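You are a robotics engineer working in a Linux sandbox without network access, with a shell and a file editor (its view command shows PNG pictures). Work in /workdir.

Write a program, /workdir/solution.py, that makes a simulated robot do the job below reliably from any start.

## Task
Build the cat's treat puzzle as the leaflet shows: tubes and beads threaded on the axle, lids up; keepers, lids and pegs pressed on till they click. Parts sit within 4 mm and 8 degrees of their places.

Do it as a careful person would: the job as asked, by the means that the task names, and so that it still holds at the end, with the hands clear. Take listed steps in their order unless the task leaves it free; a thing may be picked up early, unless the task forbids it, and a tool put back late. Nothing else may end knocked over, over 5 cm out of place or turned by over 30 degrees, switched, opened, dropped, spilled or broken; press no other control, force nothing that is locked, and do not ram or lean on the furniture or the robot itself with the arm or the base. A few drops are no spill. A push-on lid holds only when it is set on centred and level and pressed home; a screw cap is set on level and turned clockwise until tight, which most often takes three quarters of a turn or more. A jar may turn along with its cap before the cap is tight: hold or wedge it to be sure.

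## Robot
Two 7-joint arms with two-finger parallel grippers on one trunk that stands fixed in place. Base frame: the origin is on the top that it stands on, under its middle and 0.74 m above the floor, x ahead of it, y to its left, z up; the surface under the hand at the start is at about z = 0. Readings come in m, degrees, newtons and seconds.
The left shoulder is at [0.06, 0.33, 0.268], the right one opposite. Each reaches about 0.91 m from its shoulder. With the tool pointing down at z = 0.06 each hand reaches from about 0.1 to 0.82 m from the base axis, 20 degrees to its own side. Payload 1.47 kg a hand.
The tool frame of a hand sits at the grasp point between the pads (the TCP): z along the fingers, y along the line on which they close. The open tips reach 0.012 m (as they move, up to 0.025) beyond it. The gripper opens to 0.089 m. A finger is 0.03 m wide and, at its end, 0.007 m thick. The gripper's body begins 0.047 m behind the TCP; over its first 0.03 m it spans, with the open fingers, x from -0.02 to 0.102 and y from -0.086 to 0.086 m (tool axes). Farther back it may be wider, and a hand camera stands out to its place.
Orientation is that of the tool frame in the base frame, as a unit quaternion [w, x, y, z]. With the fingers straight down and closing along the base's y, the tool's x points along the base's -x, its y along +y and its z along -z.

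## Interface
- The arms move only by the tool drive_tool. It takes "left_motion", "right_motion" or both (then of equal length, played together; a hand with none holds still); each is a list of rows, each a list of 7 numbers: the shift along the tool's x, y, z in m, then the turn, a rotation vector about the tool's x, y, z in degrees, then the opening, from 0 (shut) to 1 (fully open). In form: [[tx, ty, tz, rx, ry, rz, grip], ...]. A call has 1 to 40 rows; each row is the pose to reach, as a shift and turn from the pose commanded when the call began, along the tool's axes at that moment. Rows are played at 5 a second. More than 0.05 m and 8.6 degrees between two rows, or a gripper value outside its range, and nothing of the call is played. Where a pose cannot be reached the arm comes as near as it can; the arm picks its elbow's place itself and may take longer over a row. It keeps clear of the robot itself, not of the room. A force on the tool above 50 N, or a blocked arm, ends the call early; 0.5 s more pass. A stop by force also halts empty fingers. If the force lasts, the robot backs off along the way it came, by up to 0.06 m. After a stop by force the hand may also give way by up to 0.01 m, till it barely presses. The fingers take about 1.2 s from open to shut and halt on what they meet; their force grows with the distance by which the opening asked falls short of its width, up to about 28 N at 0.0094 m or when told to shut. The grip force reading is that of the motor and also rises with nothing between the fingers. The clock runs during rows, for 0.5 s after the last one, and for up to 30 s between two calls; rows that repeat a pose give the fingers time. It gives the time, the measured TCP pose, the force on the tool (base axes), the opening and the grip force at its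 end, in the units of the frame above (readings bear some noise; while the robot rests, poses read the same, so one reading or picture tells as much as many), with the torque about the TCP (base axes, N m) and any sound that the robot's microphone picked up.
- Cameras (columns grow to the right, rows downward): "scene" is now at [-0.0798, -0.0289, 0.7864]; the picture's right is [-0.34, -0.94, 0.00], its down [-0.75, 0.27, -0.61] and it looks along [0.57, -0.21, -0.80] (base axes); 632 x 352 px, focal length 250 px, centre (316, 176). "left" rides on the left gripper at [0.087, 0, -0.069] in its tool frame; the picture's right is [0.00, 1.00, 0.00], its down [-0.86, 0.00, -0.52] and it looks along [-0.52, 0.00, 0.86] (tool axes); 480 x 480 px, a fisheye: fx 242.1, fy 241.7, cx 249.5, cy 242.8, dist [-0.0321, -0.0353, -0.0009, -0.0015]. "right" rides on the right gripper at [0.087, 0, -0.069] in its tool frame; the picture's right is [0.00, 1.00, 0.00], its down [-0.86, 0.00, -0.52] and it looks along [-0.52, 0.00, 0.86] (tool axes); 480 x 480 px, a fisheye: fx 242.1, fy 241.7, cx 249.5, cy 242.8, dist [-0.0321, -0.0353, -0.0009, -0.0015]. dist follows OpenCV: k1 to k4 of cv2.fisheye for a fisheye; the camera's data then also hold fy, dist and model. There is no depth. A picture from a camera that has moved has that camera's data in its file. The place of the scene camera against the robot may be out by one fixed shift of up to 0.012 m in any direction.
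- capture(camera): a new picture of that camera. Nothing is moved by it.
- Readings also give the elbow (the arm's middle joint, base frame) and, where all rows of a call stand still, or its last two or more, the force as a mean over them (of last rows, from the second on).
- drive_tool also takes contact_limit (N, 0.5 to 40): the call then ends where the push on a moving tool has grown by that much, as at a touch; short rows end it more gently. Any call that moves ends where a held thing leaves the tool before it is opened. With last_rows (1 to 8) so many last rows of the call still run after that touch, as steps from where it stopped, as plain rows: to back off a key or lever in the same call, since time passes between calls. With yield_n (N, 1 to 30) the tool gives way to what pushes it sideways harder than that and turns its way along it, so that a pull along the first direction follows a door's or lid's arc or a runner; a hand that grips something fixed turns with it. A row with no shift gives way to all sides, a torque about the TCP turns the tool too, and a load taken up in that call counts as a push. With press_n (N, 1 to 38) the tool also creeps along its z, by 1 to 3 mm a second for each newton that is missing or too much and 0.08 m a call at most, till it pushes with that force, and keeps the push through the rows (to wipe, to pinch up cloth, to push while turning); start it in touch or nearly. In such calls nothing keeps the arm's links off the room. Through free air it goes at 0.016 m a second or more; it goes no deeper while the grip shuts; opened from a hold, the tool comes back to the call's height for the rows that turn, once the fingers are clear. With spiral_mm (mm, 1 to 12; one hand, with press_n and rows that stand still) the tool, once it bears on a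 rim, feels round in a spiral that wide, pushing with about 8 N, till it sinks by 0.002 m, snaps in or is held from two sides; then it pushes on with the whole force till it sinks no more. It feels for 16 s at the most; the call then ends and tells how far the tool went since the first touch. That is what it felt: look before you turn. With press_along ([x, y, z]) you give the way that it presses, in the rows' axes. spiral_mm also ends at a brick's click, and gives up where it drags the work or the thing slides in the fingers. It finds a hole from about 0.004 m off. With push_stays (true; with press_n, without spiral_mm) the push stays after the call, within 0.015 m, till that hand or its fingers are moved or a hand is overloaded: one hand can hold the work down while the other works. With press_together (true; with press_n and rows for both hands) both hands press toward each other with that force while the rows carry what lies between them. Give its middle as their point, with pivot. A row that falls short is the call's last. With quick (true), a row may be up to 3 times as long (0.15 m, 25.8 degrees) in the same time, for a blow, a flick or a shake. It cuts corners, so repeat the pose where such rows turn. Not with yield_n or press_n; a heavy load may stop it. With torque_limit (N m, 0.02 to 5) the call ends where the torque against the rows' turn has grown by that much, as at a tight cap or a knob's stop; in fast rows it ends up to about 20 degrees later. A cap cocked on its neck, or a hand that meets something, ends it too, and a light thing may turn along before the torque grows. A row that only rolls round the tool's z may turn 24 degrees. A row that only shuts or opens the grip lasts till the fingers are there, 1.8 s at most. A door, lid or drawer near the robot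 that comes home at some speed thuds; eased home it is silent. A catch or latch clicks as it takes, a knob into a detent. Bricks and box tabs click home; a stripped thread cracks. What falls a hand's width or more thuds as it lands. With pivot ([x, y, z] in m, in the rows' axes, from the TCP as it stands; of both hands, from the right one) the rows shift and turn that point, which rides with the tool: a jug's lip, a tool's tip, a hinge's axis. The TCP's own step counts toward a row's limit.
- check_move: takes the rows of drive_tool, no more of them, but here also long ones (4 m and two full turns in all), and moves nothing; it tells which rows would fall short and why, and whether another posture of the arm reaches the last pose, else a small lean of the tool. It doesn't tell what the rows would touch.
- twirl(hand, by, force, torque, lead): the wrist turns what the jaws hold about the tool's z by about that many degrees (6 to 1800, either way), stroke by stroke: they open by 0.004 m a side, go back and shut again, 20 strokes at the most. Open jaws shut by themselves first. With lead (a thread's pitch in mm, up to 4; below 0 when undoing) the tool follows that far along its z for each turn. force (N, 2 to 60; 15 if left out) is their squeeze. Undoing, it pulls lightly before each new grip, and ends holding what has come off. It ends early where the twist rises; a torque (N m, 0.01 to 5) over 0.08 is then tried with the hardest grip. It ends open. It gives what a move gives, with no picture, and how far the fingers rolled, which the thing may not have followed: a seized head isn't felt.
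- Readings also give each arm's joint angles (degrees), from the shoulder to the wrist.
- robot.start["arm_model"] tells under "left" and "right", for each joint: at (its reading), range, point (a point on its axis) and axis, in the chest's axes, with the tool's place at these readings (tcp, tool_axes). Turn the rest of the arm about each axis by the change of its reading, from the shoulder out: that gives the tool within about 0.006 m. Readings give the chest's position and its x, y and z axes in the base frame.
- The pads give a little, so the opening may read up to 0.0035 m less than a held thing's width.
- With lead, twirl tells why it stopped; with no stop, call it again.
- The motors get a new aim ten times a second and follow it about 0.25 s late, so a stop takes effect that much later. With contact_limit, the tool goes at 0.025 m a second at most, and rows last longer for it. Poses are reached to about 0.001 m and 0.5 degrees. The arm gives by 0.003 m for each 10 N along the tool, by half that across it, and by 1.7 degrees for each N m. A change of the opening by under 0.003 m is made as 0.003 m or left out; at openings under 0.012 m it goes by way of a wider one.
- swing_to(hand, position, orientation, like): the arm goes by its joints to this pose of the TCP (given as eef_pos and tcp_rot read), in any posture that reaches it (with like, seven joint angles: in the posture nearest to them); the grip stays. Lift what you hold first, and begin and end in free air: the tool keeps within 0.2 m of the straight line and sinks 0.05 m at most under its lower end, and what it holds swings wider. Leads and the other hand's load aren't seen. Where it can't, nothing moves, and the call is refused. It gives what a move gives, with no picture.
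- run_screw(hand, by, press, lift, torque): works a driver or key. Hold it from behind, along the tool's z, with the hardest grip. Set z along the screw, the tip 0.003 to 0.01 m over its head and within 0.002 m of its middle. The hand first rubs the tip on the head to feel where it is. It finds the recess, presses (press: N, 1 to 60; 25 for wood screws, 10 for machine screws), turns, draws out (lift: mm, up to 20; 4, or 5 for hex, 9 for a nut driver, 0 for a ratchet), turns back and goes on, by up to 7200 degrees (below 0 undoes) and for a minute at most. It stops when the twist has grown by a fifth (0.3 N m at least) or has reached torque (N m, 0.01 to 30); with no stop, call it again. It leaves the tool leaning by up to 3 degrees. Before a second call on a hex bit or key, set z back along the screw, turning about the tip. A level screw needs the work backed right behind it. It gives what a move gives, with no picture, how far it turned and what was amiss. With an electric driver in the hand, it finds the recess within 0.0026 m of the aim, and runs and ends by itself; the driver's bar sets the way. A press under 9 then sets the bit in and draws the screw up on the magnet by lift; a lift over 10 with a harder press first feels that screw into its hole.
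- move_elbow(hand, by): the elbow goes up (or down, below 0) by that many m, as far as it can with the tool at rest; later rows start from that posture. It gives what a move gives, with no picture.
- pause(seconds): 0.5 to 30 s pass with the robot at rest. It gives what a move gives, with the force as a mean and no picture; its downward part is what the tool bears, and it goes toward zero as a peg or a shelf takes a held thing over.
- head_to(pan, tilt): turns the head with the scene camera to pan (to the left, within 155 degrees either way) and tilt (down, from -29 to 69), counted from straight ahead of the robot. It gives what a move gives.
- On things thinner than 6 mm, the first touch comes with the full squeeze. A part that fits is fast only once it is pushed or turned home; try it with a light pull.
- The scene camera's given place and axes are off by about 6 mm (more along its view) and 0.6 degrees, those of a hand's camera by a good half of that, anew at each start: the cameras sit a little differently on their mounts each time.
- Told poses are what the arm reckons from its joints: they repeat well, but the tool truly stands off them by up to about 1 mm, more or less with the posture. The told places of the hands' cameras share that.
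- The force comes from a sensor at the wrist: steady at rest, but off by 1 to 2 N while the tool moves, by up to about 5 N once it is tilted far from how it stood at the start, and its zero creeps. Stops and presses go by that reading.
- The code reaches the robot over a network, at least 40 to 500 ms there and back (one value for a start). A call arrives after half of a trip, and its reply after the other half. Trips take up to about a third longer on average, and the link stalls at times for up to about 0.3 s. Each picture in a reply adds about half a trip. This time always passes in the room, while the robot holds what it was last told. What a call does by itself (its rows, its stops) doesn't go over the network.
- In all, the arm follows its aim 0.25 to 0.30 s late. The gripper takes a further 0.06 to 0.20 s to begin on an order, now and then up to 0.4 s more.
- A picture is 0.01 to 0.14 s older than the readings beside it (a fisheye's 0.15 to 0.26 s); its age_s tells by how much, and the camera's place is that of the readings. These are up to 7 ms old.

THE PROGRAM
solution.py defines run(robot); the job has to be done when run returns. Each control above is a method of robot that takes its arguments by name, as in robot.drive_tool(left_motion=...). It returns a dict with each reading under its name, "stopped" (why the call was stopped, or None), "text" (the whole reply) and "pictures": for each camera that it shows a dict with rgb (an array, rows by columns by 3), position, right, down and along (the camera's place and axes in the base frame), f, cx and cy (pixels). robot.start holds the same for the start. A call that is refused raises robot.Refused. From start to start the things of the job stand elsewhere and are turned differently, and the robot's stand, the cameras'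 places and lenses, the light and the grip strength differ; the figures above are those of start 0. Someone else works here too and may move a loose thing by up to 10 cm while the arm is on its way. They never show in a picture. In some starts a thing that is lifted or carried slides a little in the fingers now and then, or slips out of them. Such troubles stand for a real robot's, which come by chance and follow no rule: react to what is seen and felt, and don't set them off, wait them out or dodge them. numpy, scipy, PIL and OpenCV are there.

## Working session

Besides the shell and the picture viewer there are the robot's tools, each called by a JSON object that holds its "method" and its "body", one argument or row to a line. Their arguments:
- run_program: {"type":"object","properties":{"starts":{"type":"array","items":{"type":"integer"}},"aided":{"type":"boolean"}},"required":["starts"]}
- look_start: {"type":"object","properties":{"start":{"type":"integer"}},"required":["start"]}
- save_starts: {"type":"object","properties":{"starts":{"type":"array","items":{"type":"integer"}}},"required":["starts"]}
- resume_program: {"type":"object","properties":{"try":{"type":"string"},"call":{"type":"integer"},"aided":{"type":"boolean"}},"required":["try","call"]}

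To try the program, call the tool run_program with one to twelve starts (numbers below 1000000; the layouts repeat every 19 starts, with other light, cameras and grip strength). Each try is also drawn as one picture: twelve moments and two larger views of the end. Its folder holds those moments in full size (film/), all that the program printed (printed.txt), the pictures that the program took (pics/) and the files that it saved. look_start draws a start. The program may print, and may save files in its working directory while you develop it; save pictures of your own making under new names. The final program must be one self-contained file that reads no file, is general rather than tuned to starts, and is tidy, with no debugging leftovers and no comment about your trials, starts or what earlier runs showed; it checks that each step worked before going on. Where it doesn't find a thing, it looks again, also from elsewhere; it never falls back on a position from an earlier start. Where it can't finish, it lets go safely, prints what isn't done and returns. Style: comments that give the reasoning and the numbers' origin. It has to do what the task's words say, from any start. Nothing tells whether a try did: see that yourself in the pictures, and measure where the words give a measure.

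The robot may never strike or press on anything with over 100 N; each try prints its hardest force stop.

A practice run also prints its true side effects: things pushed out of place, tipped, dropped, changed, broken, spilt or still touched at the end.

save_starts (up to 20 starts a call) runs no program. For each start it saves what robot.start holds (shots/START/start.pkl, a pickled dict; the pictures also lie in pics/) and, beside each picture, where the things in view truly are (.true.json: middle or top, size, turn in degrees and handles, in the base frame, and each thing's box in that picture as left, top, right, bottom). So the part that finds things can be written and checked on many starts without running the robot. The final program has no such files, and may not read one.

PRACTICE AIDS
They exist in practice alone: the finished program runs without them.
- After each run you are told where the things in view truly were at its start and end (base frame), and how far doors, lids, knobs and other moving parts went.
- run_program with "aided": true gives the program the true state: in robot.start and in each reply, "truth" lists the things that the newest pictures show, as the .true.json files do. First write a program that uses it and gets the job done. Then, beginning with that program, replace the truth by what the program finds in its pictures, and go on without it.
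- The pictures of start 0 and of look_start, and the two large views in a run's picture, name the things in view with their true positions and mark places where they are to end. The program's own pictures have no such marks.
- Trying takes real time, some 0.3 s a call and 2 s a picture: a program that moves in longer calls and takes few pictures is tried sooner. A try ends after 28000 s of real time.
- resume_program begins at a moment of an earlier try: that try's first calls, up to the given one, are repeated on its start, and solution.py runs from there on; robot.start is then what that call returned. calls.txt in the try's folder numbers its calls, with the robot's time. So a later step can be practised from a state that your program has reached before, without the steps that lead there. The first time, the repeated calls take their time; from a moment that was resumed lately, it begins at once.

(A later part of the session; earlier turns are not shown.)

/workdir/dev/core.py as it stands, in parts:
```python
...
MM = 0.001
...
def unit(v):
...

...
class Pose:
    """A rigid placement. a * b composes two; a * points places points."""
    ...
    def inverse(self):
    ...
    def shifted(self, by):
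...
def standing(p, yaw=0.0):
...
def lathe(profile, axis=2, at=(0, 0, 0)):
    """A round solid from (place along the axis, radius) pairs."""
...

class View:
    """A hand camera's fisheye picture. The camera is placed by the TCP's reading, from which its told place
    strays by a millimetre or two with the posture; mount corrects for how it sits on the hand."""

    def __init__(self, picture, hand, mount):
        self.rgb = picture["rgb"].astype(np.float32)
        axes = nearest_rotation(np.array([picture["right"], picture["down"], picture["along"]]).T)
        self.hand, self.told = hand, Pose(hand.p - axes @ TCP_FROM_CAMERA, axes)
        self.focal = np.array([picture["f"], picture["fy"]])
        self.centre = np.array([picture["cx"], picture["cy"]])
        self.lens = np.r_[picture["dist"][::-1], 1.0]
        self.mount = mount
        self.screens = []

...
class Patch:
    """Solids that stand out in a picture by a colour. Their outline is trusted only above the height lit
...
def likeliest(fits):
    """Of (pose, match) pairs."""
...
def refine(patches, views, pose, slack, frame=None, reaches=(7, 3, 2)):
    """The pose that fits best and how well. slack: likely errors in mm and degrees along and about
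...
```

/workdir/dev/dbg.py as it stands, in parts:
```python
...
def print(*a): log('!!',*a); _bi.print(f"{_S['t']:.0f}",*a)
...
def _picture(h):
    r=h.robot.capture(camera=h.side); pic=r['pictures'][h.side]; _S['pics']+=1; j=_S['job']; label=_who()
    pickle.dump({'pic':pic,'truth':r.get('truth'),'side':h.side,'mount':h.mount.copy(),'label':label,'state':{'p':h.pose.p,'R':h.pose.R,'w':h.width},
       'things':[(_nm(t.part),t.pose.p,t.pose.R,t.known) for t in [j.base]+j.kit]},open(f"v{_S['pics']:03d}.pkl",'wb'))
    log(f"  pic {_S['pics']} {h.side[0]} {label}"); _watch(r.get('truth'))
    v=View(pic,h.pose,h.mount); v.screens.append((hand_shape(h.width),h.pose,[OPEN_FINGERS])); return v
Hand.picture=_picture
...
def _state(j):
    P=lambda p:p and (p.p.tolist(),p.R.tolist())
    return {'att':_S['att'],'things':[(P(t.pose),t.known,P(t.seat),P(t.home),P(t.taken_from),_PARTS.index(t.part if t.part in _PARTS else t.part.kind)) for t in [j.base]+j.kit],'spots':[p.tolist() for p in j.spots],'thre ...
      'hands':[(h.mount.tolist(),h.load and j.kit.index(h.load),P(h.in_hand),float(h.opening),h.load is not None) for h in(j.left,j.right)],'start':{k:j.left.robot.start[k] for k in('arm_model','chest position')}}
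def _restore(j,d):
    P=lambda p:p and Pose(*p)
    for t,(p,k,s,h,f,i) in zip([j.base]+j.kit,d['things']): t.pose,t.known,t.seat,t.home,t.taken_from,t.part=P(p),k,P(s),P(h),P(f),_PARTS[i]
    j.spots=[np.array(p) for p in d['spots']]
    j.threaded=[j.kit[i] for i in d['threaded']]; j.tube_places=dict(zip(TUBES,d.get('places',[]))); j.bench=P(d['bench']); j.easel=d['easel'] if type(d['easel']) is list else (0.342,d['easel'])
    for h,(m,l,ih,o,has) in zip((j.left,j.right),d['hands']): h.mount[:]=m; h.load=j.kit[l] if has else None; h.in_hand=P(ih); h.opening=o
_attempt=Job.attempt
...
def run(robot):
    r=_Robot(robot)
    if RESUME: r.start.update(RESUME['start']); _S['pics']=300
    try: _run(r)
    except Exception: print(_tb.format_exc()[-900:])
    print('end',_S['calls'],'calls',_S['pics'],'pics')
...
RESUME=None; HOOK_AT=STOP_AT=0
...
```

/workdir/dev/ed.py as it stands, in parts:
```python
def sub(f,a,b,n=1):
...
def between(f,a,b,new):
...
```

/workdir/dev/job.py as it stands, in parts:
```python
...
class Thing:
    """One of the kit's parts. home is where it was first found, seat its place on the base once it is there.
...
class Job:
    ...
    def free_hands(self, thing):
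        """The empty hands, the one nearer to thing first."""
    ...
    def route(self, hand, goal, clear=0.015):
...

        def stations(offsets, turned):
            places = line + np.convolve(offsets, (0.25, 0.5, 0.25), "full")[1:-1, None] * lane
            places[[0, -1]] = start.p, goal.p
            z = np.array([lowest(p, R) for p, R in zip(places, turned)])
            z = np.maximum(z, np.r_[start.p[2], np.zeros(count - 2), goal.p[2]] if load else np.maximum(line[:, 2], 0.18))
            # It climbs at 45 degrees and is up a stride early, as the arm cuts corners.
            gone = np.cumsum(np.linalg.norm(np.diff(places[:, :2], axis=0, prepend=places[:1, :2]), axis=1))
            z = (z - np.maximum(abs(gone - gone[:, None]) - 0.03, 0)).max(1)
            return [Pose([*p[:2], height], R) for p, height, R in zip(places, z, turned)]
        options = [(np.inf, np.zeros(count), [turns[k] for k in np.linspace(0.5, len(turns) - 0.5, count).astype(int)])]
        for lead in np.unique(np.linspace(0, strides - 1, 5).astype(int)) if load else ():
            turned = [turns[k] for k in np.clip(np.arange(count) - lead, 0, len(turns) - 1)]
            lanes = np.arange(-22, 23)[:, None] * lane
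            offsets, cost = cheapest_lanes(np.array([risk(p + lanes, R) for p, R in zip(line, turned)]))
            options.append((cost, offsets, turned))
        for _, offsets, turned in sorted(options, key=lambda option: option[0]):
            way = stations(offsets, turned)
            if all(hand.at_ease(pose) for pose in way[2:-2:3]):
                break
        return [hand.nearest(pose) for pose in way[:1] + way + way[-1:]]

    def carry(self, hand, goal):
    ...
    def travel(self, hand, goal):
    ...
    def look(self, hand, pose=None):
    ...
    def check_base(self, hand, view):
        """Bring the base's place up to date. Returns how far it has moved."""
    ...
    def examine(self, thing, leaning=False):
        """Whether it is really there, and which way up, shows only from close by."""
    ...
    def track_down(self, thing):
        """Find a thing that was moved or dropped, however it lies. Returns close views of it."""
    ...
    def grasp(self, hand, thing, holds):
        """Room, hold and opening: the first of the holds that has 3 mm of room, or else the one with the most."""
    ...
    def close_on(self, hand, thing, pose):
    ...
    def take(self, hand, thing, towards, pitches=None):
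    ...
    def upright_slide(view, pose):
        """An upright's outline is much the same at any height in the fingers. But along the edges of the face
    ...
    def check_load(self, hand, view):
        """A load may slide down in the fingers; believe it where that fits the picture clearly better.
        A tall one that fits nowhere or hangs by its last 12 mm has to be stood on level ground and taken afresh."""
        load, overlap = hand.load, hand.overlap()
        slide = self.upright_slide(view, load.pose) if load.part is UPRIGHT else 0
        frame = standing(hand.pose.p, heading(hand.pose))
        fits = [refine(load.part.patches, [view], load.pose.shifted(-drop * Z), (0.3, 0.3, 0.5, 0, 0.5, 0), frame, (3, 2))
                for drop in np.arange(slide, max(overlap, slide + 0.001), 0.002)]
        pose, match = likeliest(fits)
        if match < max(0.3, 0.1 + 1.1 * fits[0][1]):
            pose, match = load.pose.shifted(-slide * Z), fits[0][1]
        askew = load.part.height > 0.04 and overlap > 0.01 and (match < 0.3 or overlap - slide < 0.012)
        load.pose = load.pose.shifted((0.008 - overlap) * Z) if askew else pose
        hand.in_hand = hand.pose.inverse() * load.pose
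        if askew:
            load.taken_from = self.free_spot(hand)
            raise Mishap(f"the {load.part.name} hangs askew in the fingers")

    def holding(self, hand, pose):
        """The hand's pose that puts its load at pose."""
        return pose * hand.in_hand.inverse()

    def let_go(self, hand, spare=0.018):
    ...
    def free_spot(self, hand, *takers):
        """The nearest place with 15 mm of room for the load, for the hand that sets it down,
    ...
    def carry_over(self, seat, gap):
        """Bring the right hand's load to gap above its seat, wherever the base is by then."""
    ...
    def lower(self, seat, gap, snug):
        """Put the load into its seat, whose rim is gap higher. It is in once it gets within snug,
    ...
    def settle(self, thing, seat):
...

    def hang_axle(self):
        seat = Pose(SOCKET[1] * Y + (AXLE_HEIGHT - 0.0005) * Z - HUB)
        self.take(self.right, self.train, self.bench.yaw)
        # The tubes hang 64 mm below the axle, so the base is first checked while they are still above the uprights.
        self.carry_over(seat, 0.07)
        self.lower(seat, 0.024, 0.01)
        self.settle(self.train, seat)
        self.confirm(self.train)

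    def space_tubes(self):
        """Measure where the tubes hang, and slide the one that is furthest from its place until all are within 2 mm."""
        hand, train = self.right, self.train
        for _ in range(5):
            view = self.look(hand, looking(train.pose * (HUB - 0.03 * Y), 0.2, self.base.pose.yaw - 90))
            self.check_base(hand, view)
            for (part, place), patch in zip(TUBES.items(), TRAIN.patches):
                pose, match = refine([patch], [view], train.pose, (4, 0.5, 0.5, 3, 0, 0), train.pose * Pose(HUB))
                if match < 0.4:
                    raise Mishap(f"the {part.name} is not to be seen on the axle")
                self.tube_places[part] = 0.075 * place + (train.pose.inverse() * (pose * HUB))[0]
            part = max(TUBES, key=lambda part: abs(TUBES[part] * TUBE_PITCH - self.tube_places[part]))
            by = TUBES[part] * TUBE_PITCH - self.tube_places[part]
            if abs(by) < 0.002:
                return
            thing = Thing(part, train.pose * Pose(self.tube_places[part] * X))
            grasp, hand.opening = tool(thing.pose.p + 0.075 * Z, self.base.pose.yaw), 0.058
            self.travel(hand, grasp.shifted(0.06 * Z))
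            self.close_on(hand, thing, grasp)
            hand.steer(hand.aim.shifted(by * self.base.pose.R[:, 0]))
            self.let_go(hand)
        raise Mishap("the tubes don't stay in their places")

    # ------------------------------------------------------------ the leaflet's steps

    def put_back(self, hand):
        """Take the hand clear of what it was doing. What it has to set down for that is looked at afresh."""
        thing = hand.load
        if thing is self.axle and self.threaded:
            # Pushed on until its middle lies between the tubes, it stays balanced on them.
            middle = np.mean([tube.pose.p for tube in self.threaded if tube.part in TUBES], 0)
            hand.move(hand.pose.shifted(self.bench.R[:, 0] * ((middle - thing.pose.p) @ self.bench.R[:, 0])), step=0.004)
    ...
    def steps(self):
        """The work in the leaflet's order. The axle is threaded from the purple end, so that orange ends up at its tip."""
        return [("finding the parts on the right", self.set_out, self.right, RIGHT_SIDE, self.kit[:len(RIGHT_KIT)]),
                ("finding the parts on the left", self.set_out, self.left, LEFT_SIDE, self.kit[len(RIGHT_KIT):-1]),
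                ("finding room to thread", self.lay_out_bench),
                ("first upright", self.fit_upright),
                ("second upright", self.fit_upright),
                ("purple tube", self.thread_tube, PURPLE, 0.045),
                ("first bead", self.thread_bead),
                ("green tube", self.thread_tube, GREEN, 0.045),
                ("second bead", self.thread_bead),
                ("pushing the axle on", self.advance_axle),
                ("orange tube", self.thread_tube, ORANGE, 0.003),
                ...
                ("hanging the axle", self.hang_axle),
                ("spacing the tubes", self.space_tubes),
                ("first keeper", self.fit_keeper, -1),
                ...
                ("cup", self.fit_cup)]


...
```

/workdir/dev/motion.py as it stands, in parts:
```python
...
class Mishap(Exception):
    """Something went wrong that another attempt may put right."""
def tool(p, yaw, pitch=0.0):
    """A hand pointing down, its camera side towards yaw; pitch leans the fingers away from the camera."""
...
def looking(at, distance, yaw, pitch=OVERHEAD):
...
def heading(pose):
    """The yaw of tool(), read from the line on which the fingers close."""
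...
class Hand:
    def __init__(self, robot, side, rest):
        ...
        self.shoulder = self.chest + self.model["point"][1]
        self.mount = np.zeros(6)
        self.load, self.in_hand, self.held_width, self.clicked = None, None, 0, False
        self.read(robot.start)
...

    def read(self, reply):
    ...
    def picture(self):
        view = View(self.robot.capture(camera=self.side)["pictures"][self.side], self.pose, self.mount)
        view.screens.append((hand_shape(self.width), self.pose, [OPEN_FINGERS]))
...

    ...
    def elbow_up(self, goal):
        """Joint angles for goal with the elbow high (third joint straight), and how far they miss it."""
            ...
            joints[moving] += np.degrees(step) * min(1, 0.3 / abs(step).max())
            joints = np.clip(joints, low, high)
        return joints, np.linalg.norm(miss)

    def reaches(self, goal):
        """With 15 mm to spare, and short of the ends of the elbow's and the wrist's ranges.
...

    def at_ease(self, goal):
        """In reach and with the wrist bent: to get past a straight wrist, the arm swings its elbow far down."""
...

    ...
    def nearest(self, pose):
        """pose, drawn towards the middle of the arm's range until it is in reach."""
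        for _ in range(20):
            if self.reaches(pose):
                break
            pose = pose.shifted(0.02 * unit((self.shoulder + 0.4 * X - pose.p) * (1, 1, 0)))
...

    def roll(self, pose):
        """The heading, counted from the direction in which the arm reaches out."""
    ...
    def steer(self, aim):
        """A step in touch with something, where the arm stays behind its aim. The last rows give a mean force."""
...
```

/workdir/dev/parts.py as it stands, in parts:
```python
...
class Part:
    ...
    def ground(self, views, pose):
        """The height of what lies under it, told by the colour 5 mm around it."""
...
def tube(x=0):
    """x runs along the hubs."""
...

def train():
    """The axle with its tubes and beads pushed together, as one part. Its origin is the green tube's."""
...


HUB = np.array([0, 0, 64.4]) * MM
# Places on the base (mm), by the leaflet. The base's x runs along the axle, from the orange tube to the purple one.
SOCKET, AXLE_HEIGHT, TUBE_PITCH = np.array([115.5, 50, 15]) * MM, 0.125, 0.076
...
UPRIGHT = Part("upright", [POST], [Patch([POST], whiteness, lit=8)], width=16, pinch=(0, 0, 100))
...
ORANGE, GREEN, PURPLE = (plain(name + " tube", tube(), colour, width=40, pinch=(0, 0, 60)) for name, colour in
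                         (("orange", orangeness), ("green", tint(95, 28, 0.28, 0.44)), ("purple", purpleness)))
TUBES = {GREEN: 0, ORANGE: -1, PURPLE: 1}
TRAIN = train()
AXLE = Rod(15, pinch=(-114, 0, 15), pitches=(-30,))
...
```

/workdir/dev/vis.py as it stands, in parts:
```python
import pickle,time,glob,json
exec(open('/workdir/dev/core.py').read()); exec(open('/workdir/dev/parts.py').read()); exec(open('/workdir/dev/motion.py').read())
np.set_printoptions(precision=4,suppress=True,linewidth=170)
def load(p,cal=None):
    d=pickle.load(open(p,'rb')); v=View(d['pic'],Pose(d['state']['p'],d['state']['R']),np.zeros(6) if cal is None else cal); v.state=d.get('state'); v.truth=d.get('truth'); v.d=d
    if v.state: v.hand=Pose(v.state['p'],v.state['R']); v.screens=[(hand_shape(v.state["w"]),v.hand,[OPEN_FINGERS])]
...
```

View /workdir/v/a.png

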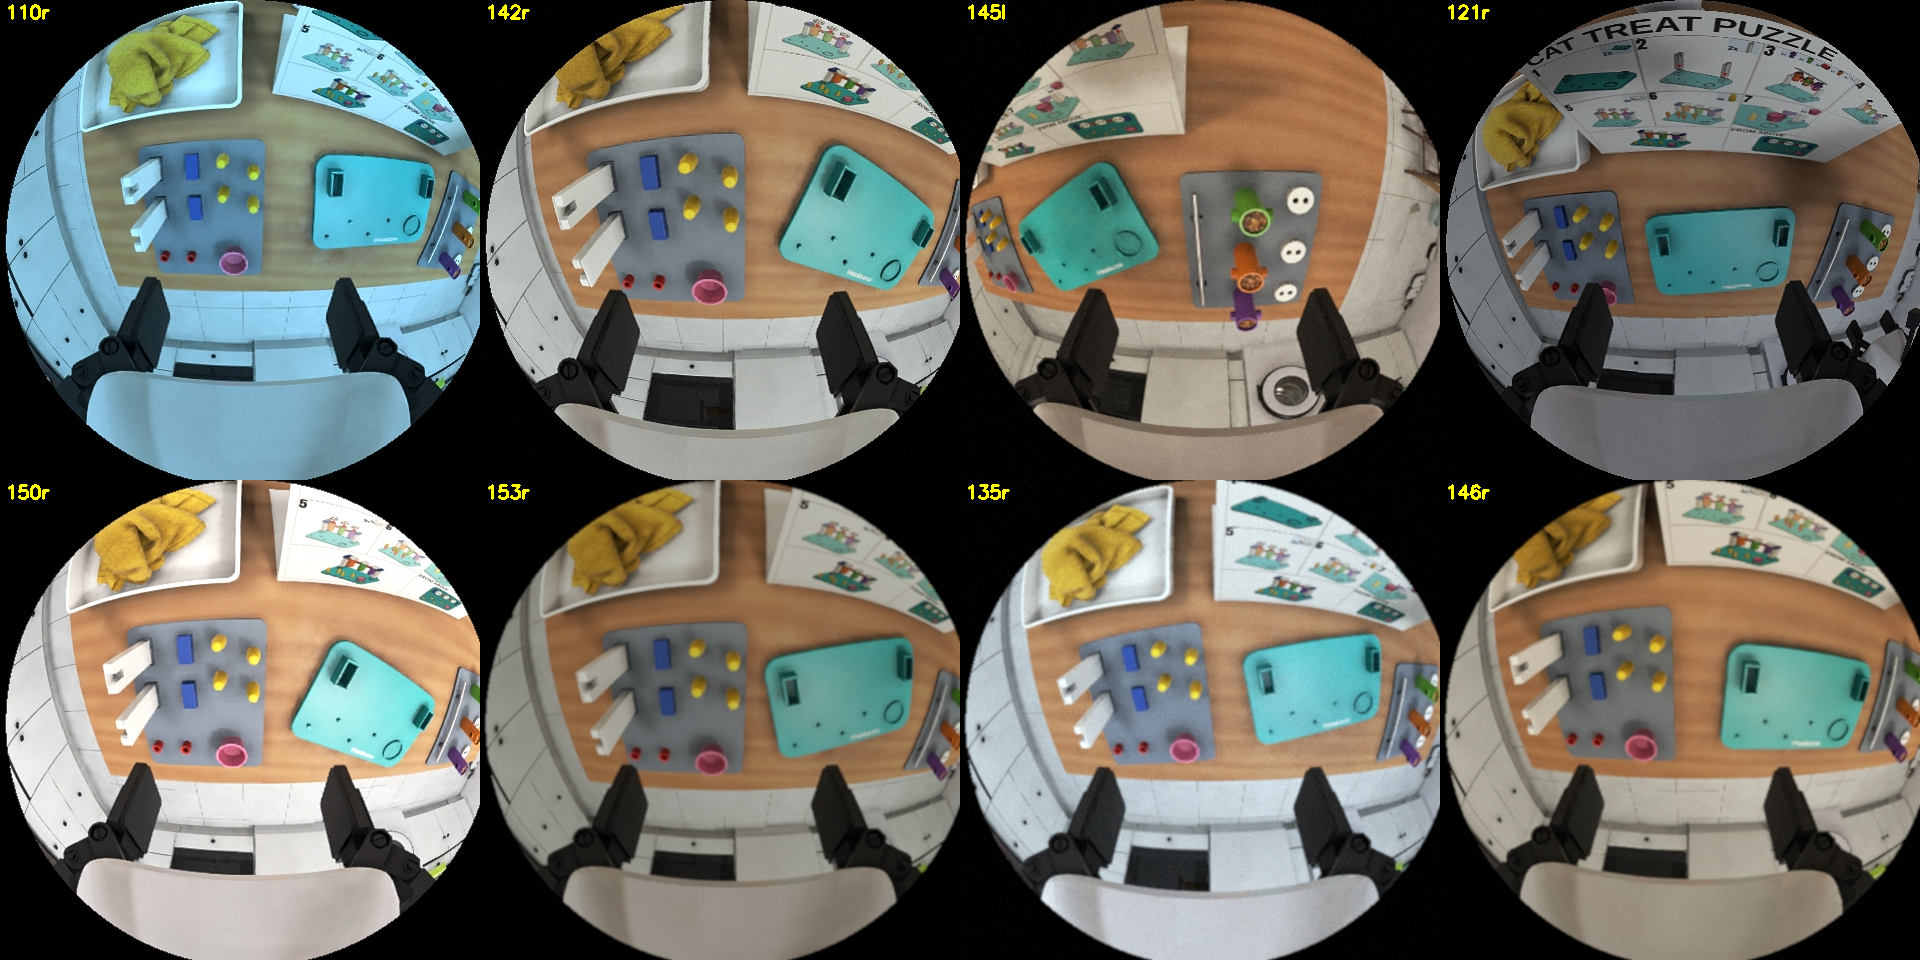

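```bash
cd /workdir/dev; cat > t87.py <<'E'
exec(open('vis.py').read())
A=[]
for d in sorted(glob.glob('/workdir/shots/*')):
    s=pickle.load(open(d+'/start.pkl','rb'))
    for side in ('right','left'):
        p=s['pictures'][side]; rgb=p['rgb'].astype(np.float32); axes=np.array([p['right'],p['down'],p['along']])
        t=axes@(np.array(s[side+'_eef_pos'])-p['position'])
        body=rgb[452:472,200:280]; c=np.median(body,(0,1))
        A.append([*(t*1000),p['cx'],p['cy'],p['f'],c[0]/c[1],c[2]/c[1],body[...,1].std(),body[...,1].min()/c[1],rgb[100:380,100:380,1].mean()])
A=np.array(A); print(np.percentile(A,[0,5,50,95,100],0).round(2))
E
python t87.py; ls ../runs/038_start39/ ../runs/038_start39/pics | grep -v '^v[0-9]' | head -20; grep -h 'fit check threaded' ../runs/0[23]*/log.txt | grep -o ' m [0-9.]*' | sort | uniq -c | tr '\n' ' '
```

```text
[[ -1.93  36.59 102.23 249.5  242.8  242.1    0.72   0.87   1.31   0.8   90.52]
 [ -1.29  37.   103.56 249.5  242.8  242.1    0.97   0.9    1.68   0.88 104.76]
 [ -0.02  38.43 104.26 249.5  242.8  242.1    1.03   0.96   2.86   0.94 126.31]
 [  1.35  39.5  105.28 249.5  242.8  242.1    1.1    1.03   5.26   0.97 152.05]
 [  1.86  39.76 105.7  249.5  242.8  242.1    1.16   1.15  15.35   0.98 173.12]]
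../runs/038_start39/:
calls.txt
ck01_c0.pkl
ck02_c1.pkl
ck03_c2.pkl
ck04_c773.pkl
film
film.png
log.txt
pics
printed.txt
solution.py

../runs/038_start39/pics:
000_left.json
000_left.png
000_right.json
000_right.png
000_scene.json
000_scene.png
      1  m 0.33       1  m 0.51       1  m 0.59       1  m 0.61       1  m 0.63       3  m 0.65       1  m 0.67       1  m 0.68       1  m 0.69       2  m 0.70       2  m 0.71       2  m 0.72       2  m 0.74       2  m 0.75       2  m 0.76       2  m 0.77       1  m 0.79       1  m 0.80       2  m 0.81       4  m 0.82       8  m 0.83       7  m 0.84       3  m 0.85       2  m 0.86       1  m 0.87       1  m 0.88       1  m 0.91       1  m 0.92       1  m 0.93 
```

```bash
cd /workdir/dev; cat > e3.py <<'E'
from ed import *
# white balance
sub('core.py','''    def __init__(self, picture, hand, mount):
        self.rgb = picture["rgb"].astype(np.float32)
''','''    def __init__(self, picture, hand, mount, balance):
        self.rgb = (picture["rgb"] * balance).astype(np.float32)
''')
sub('core.py','''class View:
''','''def colour_balance(rgb):
    """Gains that take a hand camera's cast and brightness out of its pictures, from one of the whole work.
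    The foot of it shows the hand's white body, which the wood's glow tints a little warm."""
    body = np.median(rgb[452:472, 200:280], (0, 1))
    return (1.03, 1, 0.96) / body * body[1] * 126 / rgb[100:380, 100:380, 1].mean()


class View:
''')
sub('motion.py','''        self.mount = np.zeros(6)
''','''        self.mount, self.balance = np.zeros(6), colour_balance(robot.start["pictures"][side]["rgb"])
''')
sub('motion.py','self.pose, self.mount)','self.pose, self.mount, self.balance)')
sub('dbg.py',"'mount':h.mount.copy(),","'mount':h.mount.copy(),'balance':h.balance,")
sub('dbg.py',"View(pic,h.pose,h.mount)","View(pic,h.pose,h.mount,h.balance)")
sub('dbg.py',"return {'att':_S['att'],","return {'att':_S['att'],'balance':[h.balance.tolist() for h in(j.left,j.right)],")
sub('dbg.py',"h.in_hand=P(ih); h.opening=o","h.in_hand=P(ih); h.opening=o; h.held_width=h.width\n    j.left.balance,j.right.balance=np.array(d.get('balance',np.ones((2,3))))")
sub('dbg.py',"r.start.update(RESUME['start']);","r.start.update(RESUME['start'],pictures={k:{'rgb':np.ones((480,480,3))} for k in('left','right')});")
sub('vis.py',"np.zeros(6) if cal is None else cal)","np.zeros(6) if cal is None else cal,d.get('balance',np.ones(3)))")

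# reach: the last joint's roll is no reason to shift a pose, and shifted stations get their own heights
between('motion.py','    def reaches(self, goal):','    def at_ease','''    def reaches(self, goal, roll=160):
        """With 15 mm to spare, and short of the ends of the elbow's and the wrist's ranges.
        Stretched any further, the upper arm would come down on the easel."""
        joints, miss = self.elbow_up(goal.shifted(0.015 * unit((goal.p - self.shoulder) * (1, 1, 0))))
        return miss < 5e-4 and 45 < joints[3] < 170 and abs(joints[6]) < roll

''')
sub('motion.py','joints = np.clip(joints, low, high)','joints[:6] = np.clip(joints, low, high)[:6]')
sub('motion.py','''            if self.reaches(pose):
''','''            if self.reaches(pose, roll=np.inf):
''')
between('job.py','        def stations(offsets, turned):','            z = np.array([lowest','''        def stations(places, turned):
            places = np.vstack([start.p, places[1:-1], goal.p])
''')
sub('job.py','''            way = stations(offsets, turned)
''','''            way = stations(line + np.convolve(offsets, (0.25, 0.5, 0.25), "full")[1:-1, None] * lane, turned)
''')
sub('job.py','''        return [hand.nearest(pose) for pose in way[:1] + way + way[-1:]]
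''','''        way = stations([hand.nearest(pose).p for pose in way], turned)
        return way[:1] + way + way[-1:]
''')

# the threaded axle
between('parts.py','def train():','HUB = np.array','''class Train(Part):
    """The axle with its tubes and beads pushed together, as one part. Its origin is the green tube's."""

    def __init__(self):
        tubes = {part: tube(75 * place) for part, place in TUBES.items()}
        solids = sum(tubes.values(), [lathe([(-117.5, 5), (117.5, 5)], 0, HUB / MM)])
        solids += [lathe([(x - 9.5, 9.2), (x + 9.5, 9.2)], 0, HUB / MM) for x in (-37.5, 37.5)]
        patches = [Patch(own, part.patches[0].colour, covers=[solid for solid in solids[1:] if solid not in own])
                   for part, own in tubes.items()]
        super().__init__("threaded axle", solids, patches, width=40, pinch=(0, 0, 60), pitches=(0,), period=360)

    def find(self, views, around, radius, count, leaning):
        """Tube by tube, since the outer ones may have been dragged apart."""
        green = likeliest(GREEN.find(views, around, radius, count, False))
        orange, purple = (likeliest(part.find(views, green[0].p, 0.13, count, False)) for part in (ORANGE, PURPLE))
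        x, y, _ = purple[0].p - orange[0].p
        return [(standing(green[0].p, np.degrees(np.arctan2(y, x))), (green[1] + orange[1] + purple[1]) / 3)]


''')
sub('parts.py','TRAIN = train()','TRAIN = Train()')
between('job.py','        """A load may slide down in the fingers; believe','    def holding(self','''        """A load may slide down in the fingers; believe it where that fits the picture clearly better.
        A tall one has to be set down and taken afresh if it fits nowhere or hangs by its last 12 mm,
        and so has the threaded axle if it can have touched the ground."""
        load, overlap = hand.load, hand.overlap()
        least = self.upright_slide(view, load.pose) if load.part is UPRIGHT else 0
        frame = standing(hand.pose.p, heading(hand.pose))
        fits = [refine(load.part.patches, [view], load.pose.shifted(-drop * Z), (0.3, 0.3, 0.5, 0, 0.5, 0), frame, (3, 2))
                for drop in np.arange(least, max(overlap, least + 0.001), 0.002)]
        pose, match = likeliest(fits)
        if match < max(0.3, 0.1 + 1.1 * fits[0][1]):
            pose, match = load.pose.shifted(-least * Z), fits[0][1]
        slid = load.pose.p[2] - pose.p[2] > (0.012 if load is self.train else overlap - 0.012)
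        askew = load.part.height > 0.04 and overlap > 0.01 and (match < 0.3 or slid)
        load.pose = load.pose.shifted((0.008 - overlap) * Z) if askew else pose
        hand.in_hand = hand.pose.inverse() * load.pose
        if askew:
            if load.part is UPRIGHT:
                load.taken_from = self.free_spot(hand)
            raise Mishap(f"the {load.part.name} has slid in the fingers")

''')
between('job.py','    def hang_axle(self):','    # ------------------------------------------------------------ the leaflet','''    def hang_axle(self):
        seat = Pose(SOCKET[1] * Y + (AXLE_HEIGHT - 0.0005) * Z - HUB)
        if not self.train.known:
            self.track_down(self.train)
            self.space_tubes(0.075)
        self.take(self.right, self.train, self.bench.yaw)
        # The tubes hang 64 mm below the axle, so the base is first checked while they are still above the uprights.
        self.carry_over(seat, 0.07)
        self.lower(seat, 0.024, 0.005)
        self.settle(self.train, seat)

    def measure_tubes(self, hand):
        """Their places along the axle, whether that hangs in the uprights or lies in the tubes on the top."""
        train = self.train
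        if train.seat:
            views = [self.look(hand, looking(train.pose * (HUB - 0.03 * Y), 0.2, self.base.pose.yaw - 90))]
            self.check_base(hand, views[0])
        else:
            views = self.examine(train)
        for (part, place), patch in zip(TUBES.items(), TRAIN.patches):
            pose, match = likeliest(refine([patch], views, train.pose * Pose(out * place * X), (4, 0.5, 0.5, 3, 0, 0),
                                           train.pose * Pose(HUB)) for out in np.arange(0, 0.04, 0.01))
            if match < 0.4:
                raise Mishap(f"the {part.name} is not to be seen on the axle")
            self.tube_places[part] = 0.075 * place + (train.pose.inverse() * (pose * HUB))[0]

    def space_tubes(self, pitch):
        """Slide the tube that is furthest from its place, until all are within 2 mm."""
        train = self.train
        hand = self.right if train.seat else self.free_hands(train)[0]
        for _ in range(5):
            self.measure_tubes(hand)
            part = max(TUBES, key=lambda part: abs(TUBES[part] * pitch - self.tube_places[part]))
            by = TUBES[part] * pitch - self.tube_places[part]
            if abs(by) < 0.002:
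                return
            thing = Thing(part, train.pose * Pose(self.tube_places[part] * X))
            grasps = [tool(thing.pose.p + 0.075 * Z, thing.pose.yaw + half) for half in (0, 180)]
            grasp, hand.opening = min(grasps, key=lambda grasp: abs(hand.roll(grasp) - 20)), 0.058
            self.travel(hand, grasp.shifted(0.06 * Z))
            self.close_on(hand, thing, grasp)
            hand.steer(hand.aim.shifted(by * train.pose.R[:, 0]))
            self.let_go(hand)
        raise Mishap("the tubes don't stay in their places")

''')
sub('job.py','("spacing the tubes", self.space_tubes)','("spacing the tubes", self.space_tubes, TUBE_PITCH)')
E
python e3.py; sed -n '/def route/,/def carry/p' job.py | tail -26; ./rs.sh 038_start43 16 "STOP_AT=19"
```

```text
            """How far it would fall. Being over another part, or near the top's far edge or the easel, adds to that."""
            beneath = relief.depth(places * (1, 1, 0) + R @ held.mean(0) * (1, 1, 0))
            return lowest(places, R) + (held @ R[2]).min() + 2 * beneath + 2 * np.maximum(abs(places[:, 0] - 0.53) - 0.12, 0)

        def stations(places, turned):
            places = np.vstack([start.p, places[1:-1], goal.p])
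            z = np.array([lowest(p, R) for p, R in zip(places, turned)])
            z = np.maximum(z, np.r_[start.p[2], np.zeros(count - 2), goal.p[2]] if load else np.maximum(line[:, 2], 0.18))
            # It climbs at 45 degrees and is up a stride early, as the arm cuts corners.
            gone = np.cumsum(np.linalg.norm(np.diff(places[:, :2], axis=0, prepend=places[:1, :2]), axis=1))
            z = (z - np.maximum(abs(gone - gone[:, None]) - 0.03, 0)).max(1)
            return [Pose([*p[:2], height], R) for p, height, R in zip(places, z, turned)]
        options = [(np.inf, np.zeros(count), [turns[k] for k in np.linspace(0.5, len(turns) - 0.5, count).astype(int)])]
        for lead in np.unique(np.linspace(0, strides - 1, 5).astype(int)) if load else ():
            turned = [turns[k] for k in np.clip(np.arange(count) - lead, 0, len(turns) - 1)]
            lanes = np.arange(-22, 23)[:, None] * lane
            offsets, cost = cheapest_lanes(np.array([risk(p + lanes, R) for p, R in zip(line, turned)]))
            options.append((cost, offsets, turned))
        for _, offsets, turned in sorted(options, key=lambda option: option[0]):
            way = stations(line + np.convolve(offsets, (0.25, 0.5, 0.25), "full")[1:-1, None] * lane, turned)
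            if all(hand.at_ease(pose) for pose in way[2:-2:3]):
                break
        way = stations([hand.nearest(pose).p for pose in way], turned)
        return way[:1] + way + way[-1:]

    def carry(self, hand, goal):
2030 ../solution.py
../runs/038_start43/ck16_c397.pkl
```

{"method": "resume_program", "body": {
  "try": "038_start43",
  "call": 397,
  "aided": true
}}

```text
start 43: the program ran to its end; ended at 1022 s after 112 calls; force stops 0; side effects: none; picture: runs/042_start43/film.png
truly, at the start (base frame, m): cat puzzle base middle [0.565, -0.232, 0.021], turned 107.0 degrees; upright middle [0.452, -0.643, 0.072], turned 92.0 degrees; upright middle [0.532, -0.64, 0.072], turned -88.0 degrees; axle middle [0.557, 0.047, 0.023], turned -2.0 degrees; orange treat tube middle [0.559, 0.127, 0.052], turned 88.0 degrees; green treat tube middle [0.459, 0.13, 0.052], turned 88.0 degrees; purple treat tube middle [0.659, 0.124, 0.052], turned 88.0 degrees; spacer bead middle [0.642, -0.647, 0.018], turned 92.0 degrees; spacer bead middle [0.64, -0.587, 0.018], turned 92.0 degrees; paw cup middle [0.638, -0.497, 0.025], turned 92.0 degrees; axle keeper middle [0.45, -0.573, 0.016], turned 92.0 degrees; axle keeper middle [0.53, -0.571, 0.016], turned 92.0 degrees; tube lid middle [0.662, 0.214, 0.015], turned 88.0 degrees; tube lid middle [0.562, 0.217, 0.015], turned 88.0 degrees; tube lid middle [0.462, 0.22, 0.015], turned 88.0 degrees; maze peg middle [0.438, -0.518, 0.03], turned 92.0 degrees
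truly, at the end (base frame, m): cat puzzle base middle [0.565, -0.232, 0.021], turned 107.0 degrees; upright middle [0.55, -0.356, 0.079], turned 107.0 degrees; upright middle [0.483, -0.136, 0.079], turned -73.0 degrees; axle middle [0.517, -0.247, 0.125], turned -73.0 degrees; orange treat tube middle [0.539, -0.318, 0.104], turned 107.0 degrees; green treat tube middle [0.516, -0.246, 0.104], turned 107.0 degrees; purple treat tube middle [0.495, -0.174, 0.104], turned 107.0 degrees; spacer bead middle [0.528, -0.282, 0.124], turned -163.0 degrees; spacer bead middle [0.506, -0.21, 0.124], turned 17.0 degrees; paw cup middle [0.637, -0.497, 0.025], turned 92.0 degrees; axle keeper middle [0.55, -0.356, 0.144], turned 107.0 degrees; axle keeper middle [0.53, -0.57, 0.016], turned 92.0 degrees; tube lid middle [0.662, 0.214, 0.015], turned 88.0 degrees; tube lid middle [0.562, 0.217, 0.015], turned 88.0 degrees; tube lid middle [0.473, 0.22, 0.015], turned 95.0 degrees; maze peg middle [0.438, -0.518, 0.03], turned 92.0 degrees
795 hang_axle: the threaded axle has slid in the fingers
1022 Not done: second keeper, lid on the orange tube, lid on the green tube, lid on the purple tube, peg 1, peg 2, peg 3, peg 4, cup
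1022 end 112 calls 316 pics
```

```bash
cd /workdir/dev; wc -l core.py parts.py motion.py job.py dbg.py; ls ../runs 2>/dev/null | tail -5; ls; cat mk.sh rs.sh lg sm.sh
```

```text
   461 core.py
   238 parts.py
   250 motion.py
   973 job.py
   106 dbg.py
  2028 total
038_start40
038_start41
038_start42
038_start43
042_start43
bak018
bak022
bak023
bak025
bak037
cal0.npy
core.py
core_old.py
dbg.py
drop.py
e1.py
e10.py
e2.py
e3.py
e4.py
e5.py
e6.py
e7.py
e8.py
e9.py
ed.py
extra.py
fake.py
hook.py
job.py
job_013.py
kin.py
lg
lib0.py
loads.pkl
mk.sh
mont.py
motion.py
moved.py
old
opt.py
parts.py
rs.sh
sd.sh
sm.sh
t1.py
t2.py
t20.py
t21.py
t22.py
t23.py
t24.py
t25.py
t26.py
t27.py
t28.py
t29.py
t3.py
t30.py
t31.py
t32.py
t33.py
t34.py
t35.py
t4.py
t40.py
t41.py
t42.py
t43.py
t44.py
t45.py
t46.py
t47.py
t48.py
t49.py
t5.py
t50.py
t51.py
t52.py
t53.py
t54.py
t55.py
t6.py
t60.py
t61.py
t62.py
t7.py
t70.py
t71.py
t72.py
t73.py
t74.py
t75.py
t76.py
t77.py
t78.py
t79.py
t8.py
t80.py
t81.py
t82.py
t83.py
t84.py
t85.py
t86.py
t87.py
t9.py
vis.py
x.py
x1.py
#!/bin/bash
# mk.sh [extra files]: dev build
cd /workdir/dev; cat core.py parts.py motion.py job.py dbg.py "$@" > ../solution.py; python -m py_compile ../solution.py && python -m pyflakes ../solution.py 2>/dev/null | head; wc -l ../solution.py
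#!/bin/bash
# rs.sh RUN STEP [more extra lines]
cd /workdir/dev; f=$(ls ../runs/$1/ck$2_c*.pkl); python - "$f" > extra.py <<'P'
import pickle,sys,json
d=pickle.load(open(sys.argv[1],'rb'))
print('RESUME=',repr(json.loads(json.dumps(d,default=lambda o:o.tolist()))))
P
[ -n "$3" ] && echo "$3" >> extra.py; ./mk.sh extra.py; echo $f
#!/usr/bin/env python3
# lg RUN c1 c2 [regex] [maxlines] [width]
import sys,re
a=sys.argv; run,c1,c2=a[1],int(a[2]),int(a[3]); rx=re.compile(a[4] if len(a)>4 else '.'); mx=int(a[5]) if len(a)>5 else 40; w=int(a[6]) if len(a)>6 else 130
n=0
for l in open(f'/workdir/runs/{run}/log.txt'):
    m=re.match(r'\s*\d+ c(\d+) (.*)',l)
    if m and c1<=int(m[1])<=c2 and rx.search(m[2]):
        n+=1
        if n<=mx: print(('c'+m[1]+' '+re.sub(r'\s+',' ',m[2]).replace('[ ','[').replace('the force on the tool changed by as','touch').replace('stopped in row','row').strip())[:w])
if n>mx: print('...',n-mx,'more')
#!/bin/bash
# sm.sh RUN : mishaps per start
for d in ../runs/$1_start*; do echo "== $d"; grep -E '!!|STOP.*(thud|left the|50 N|blocked|carry<)|HEARD.*thud' $d/log.txt | cut -c1-${2:-150}; done
```

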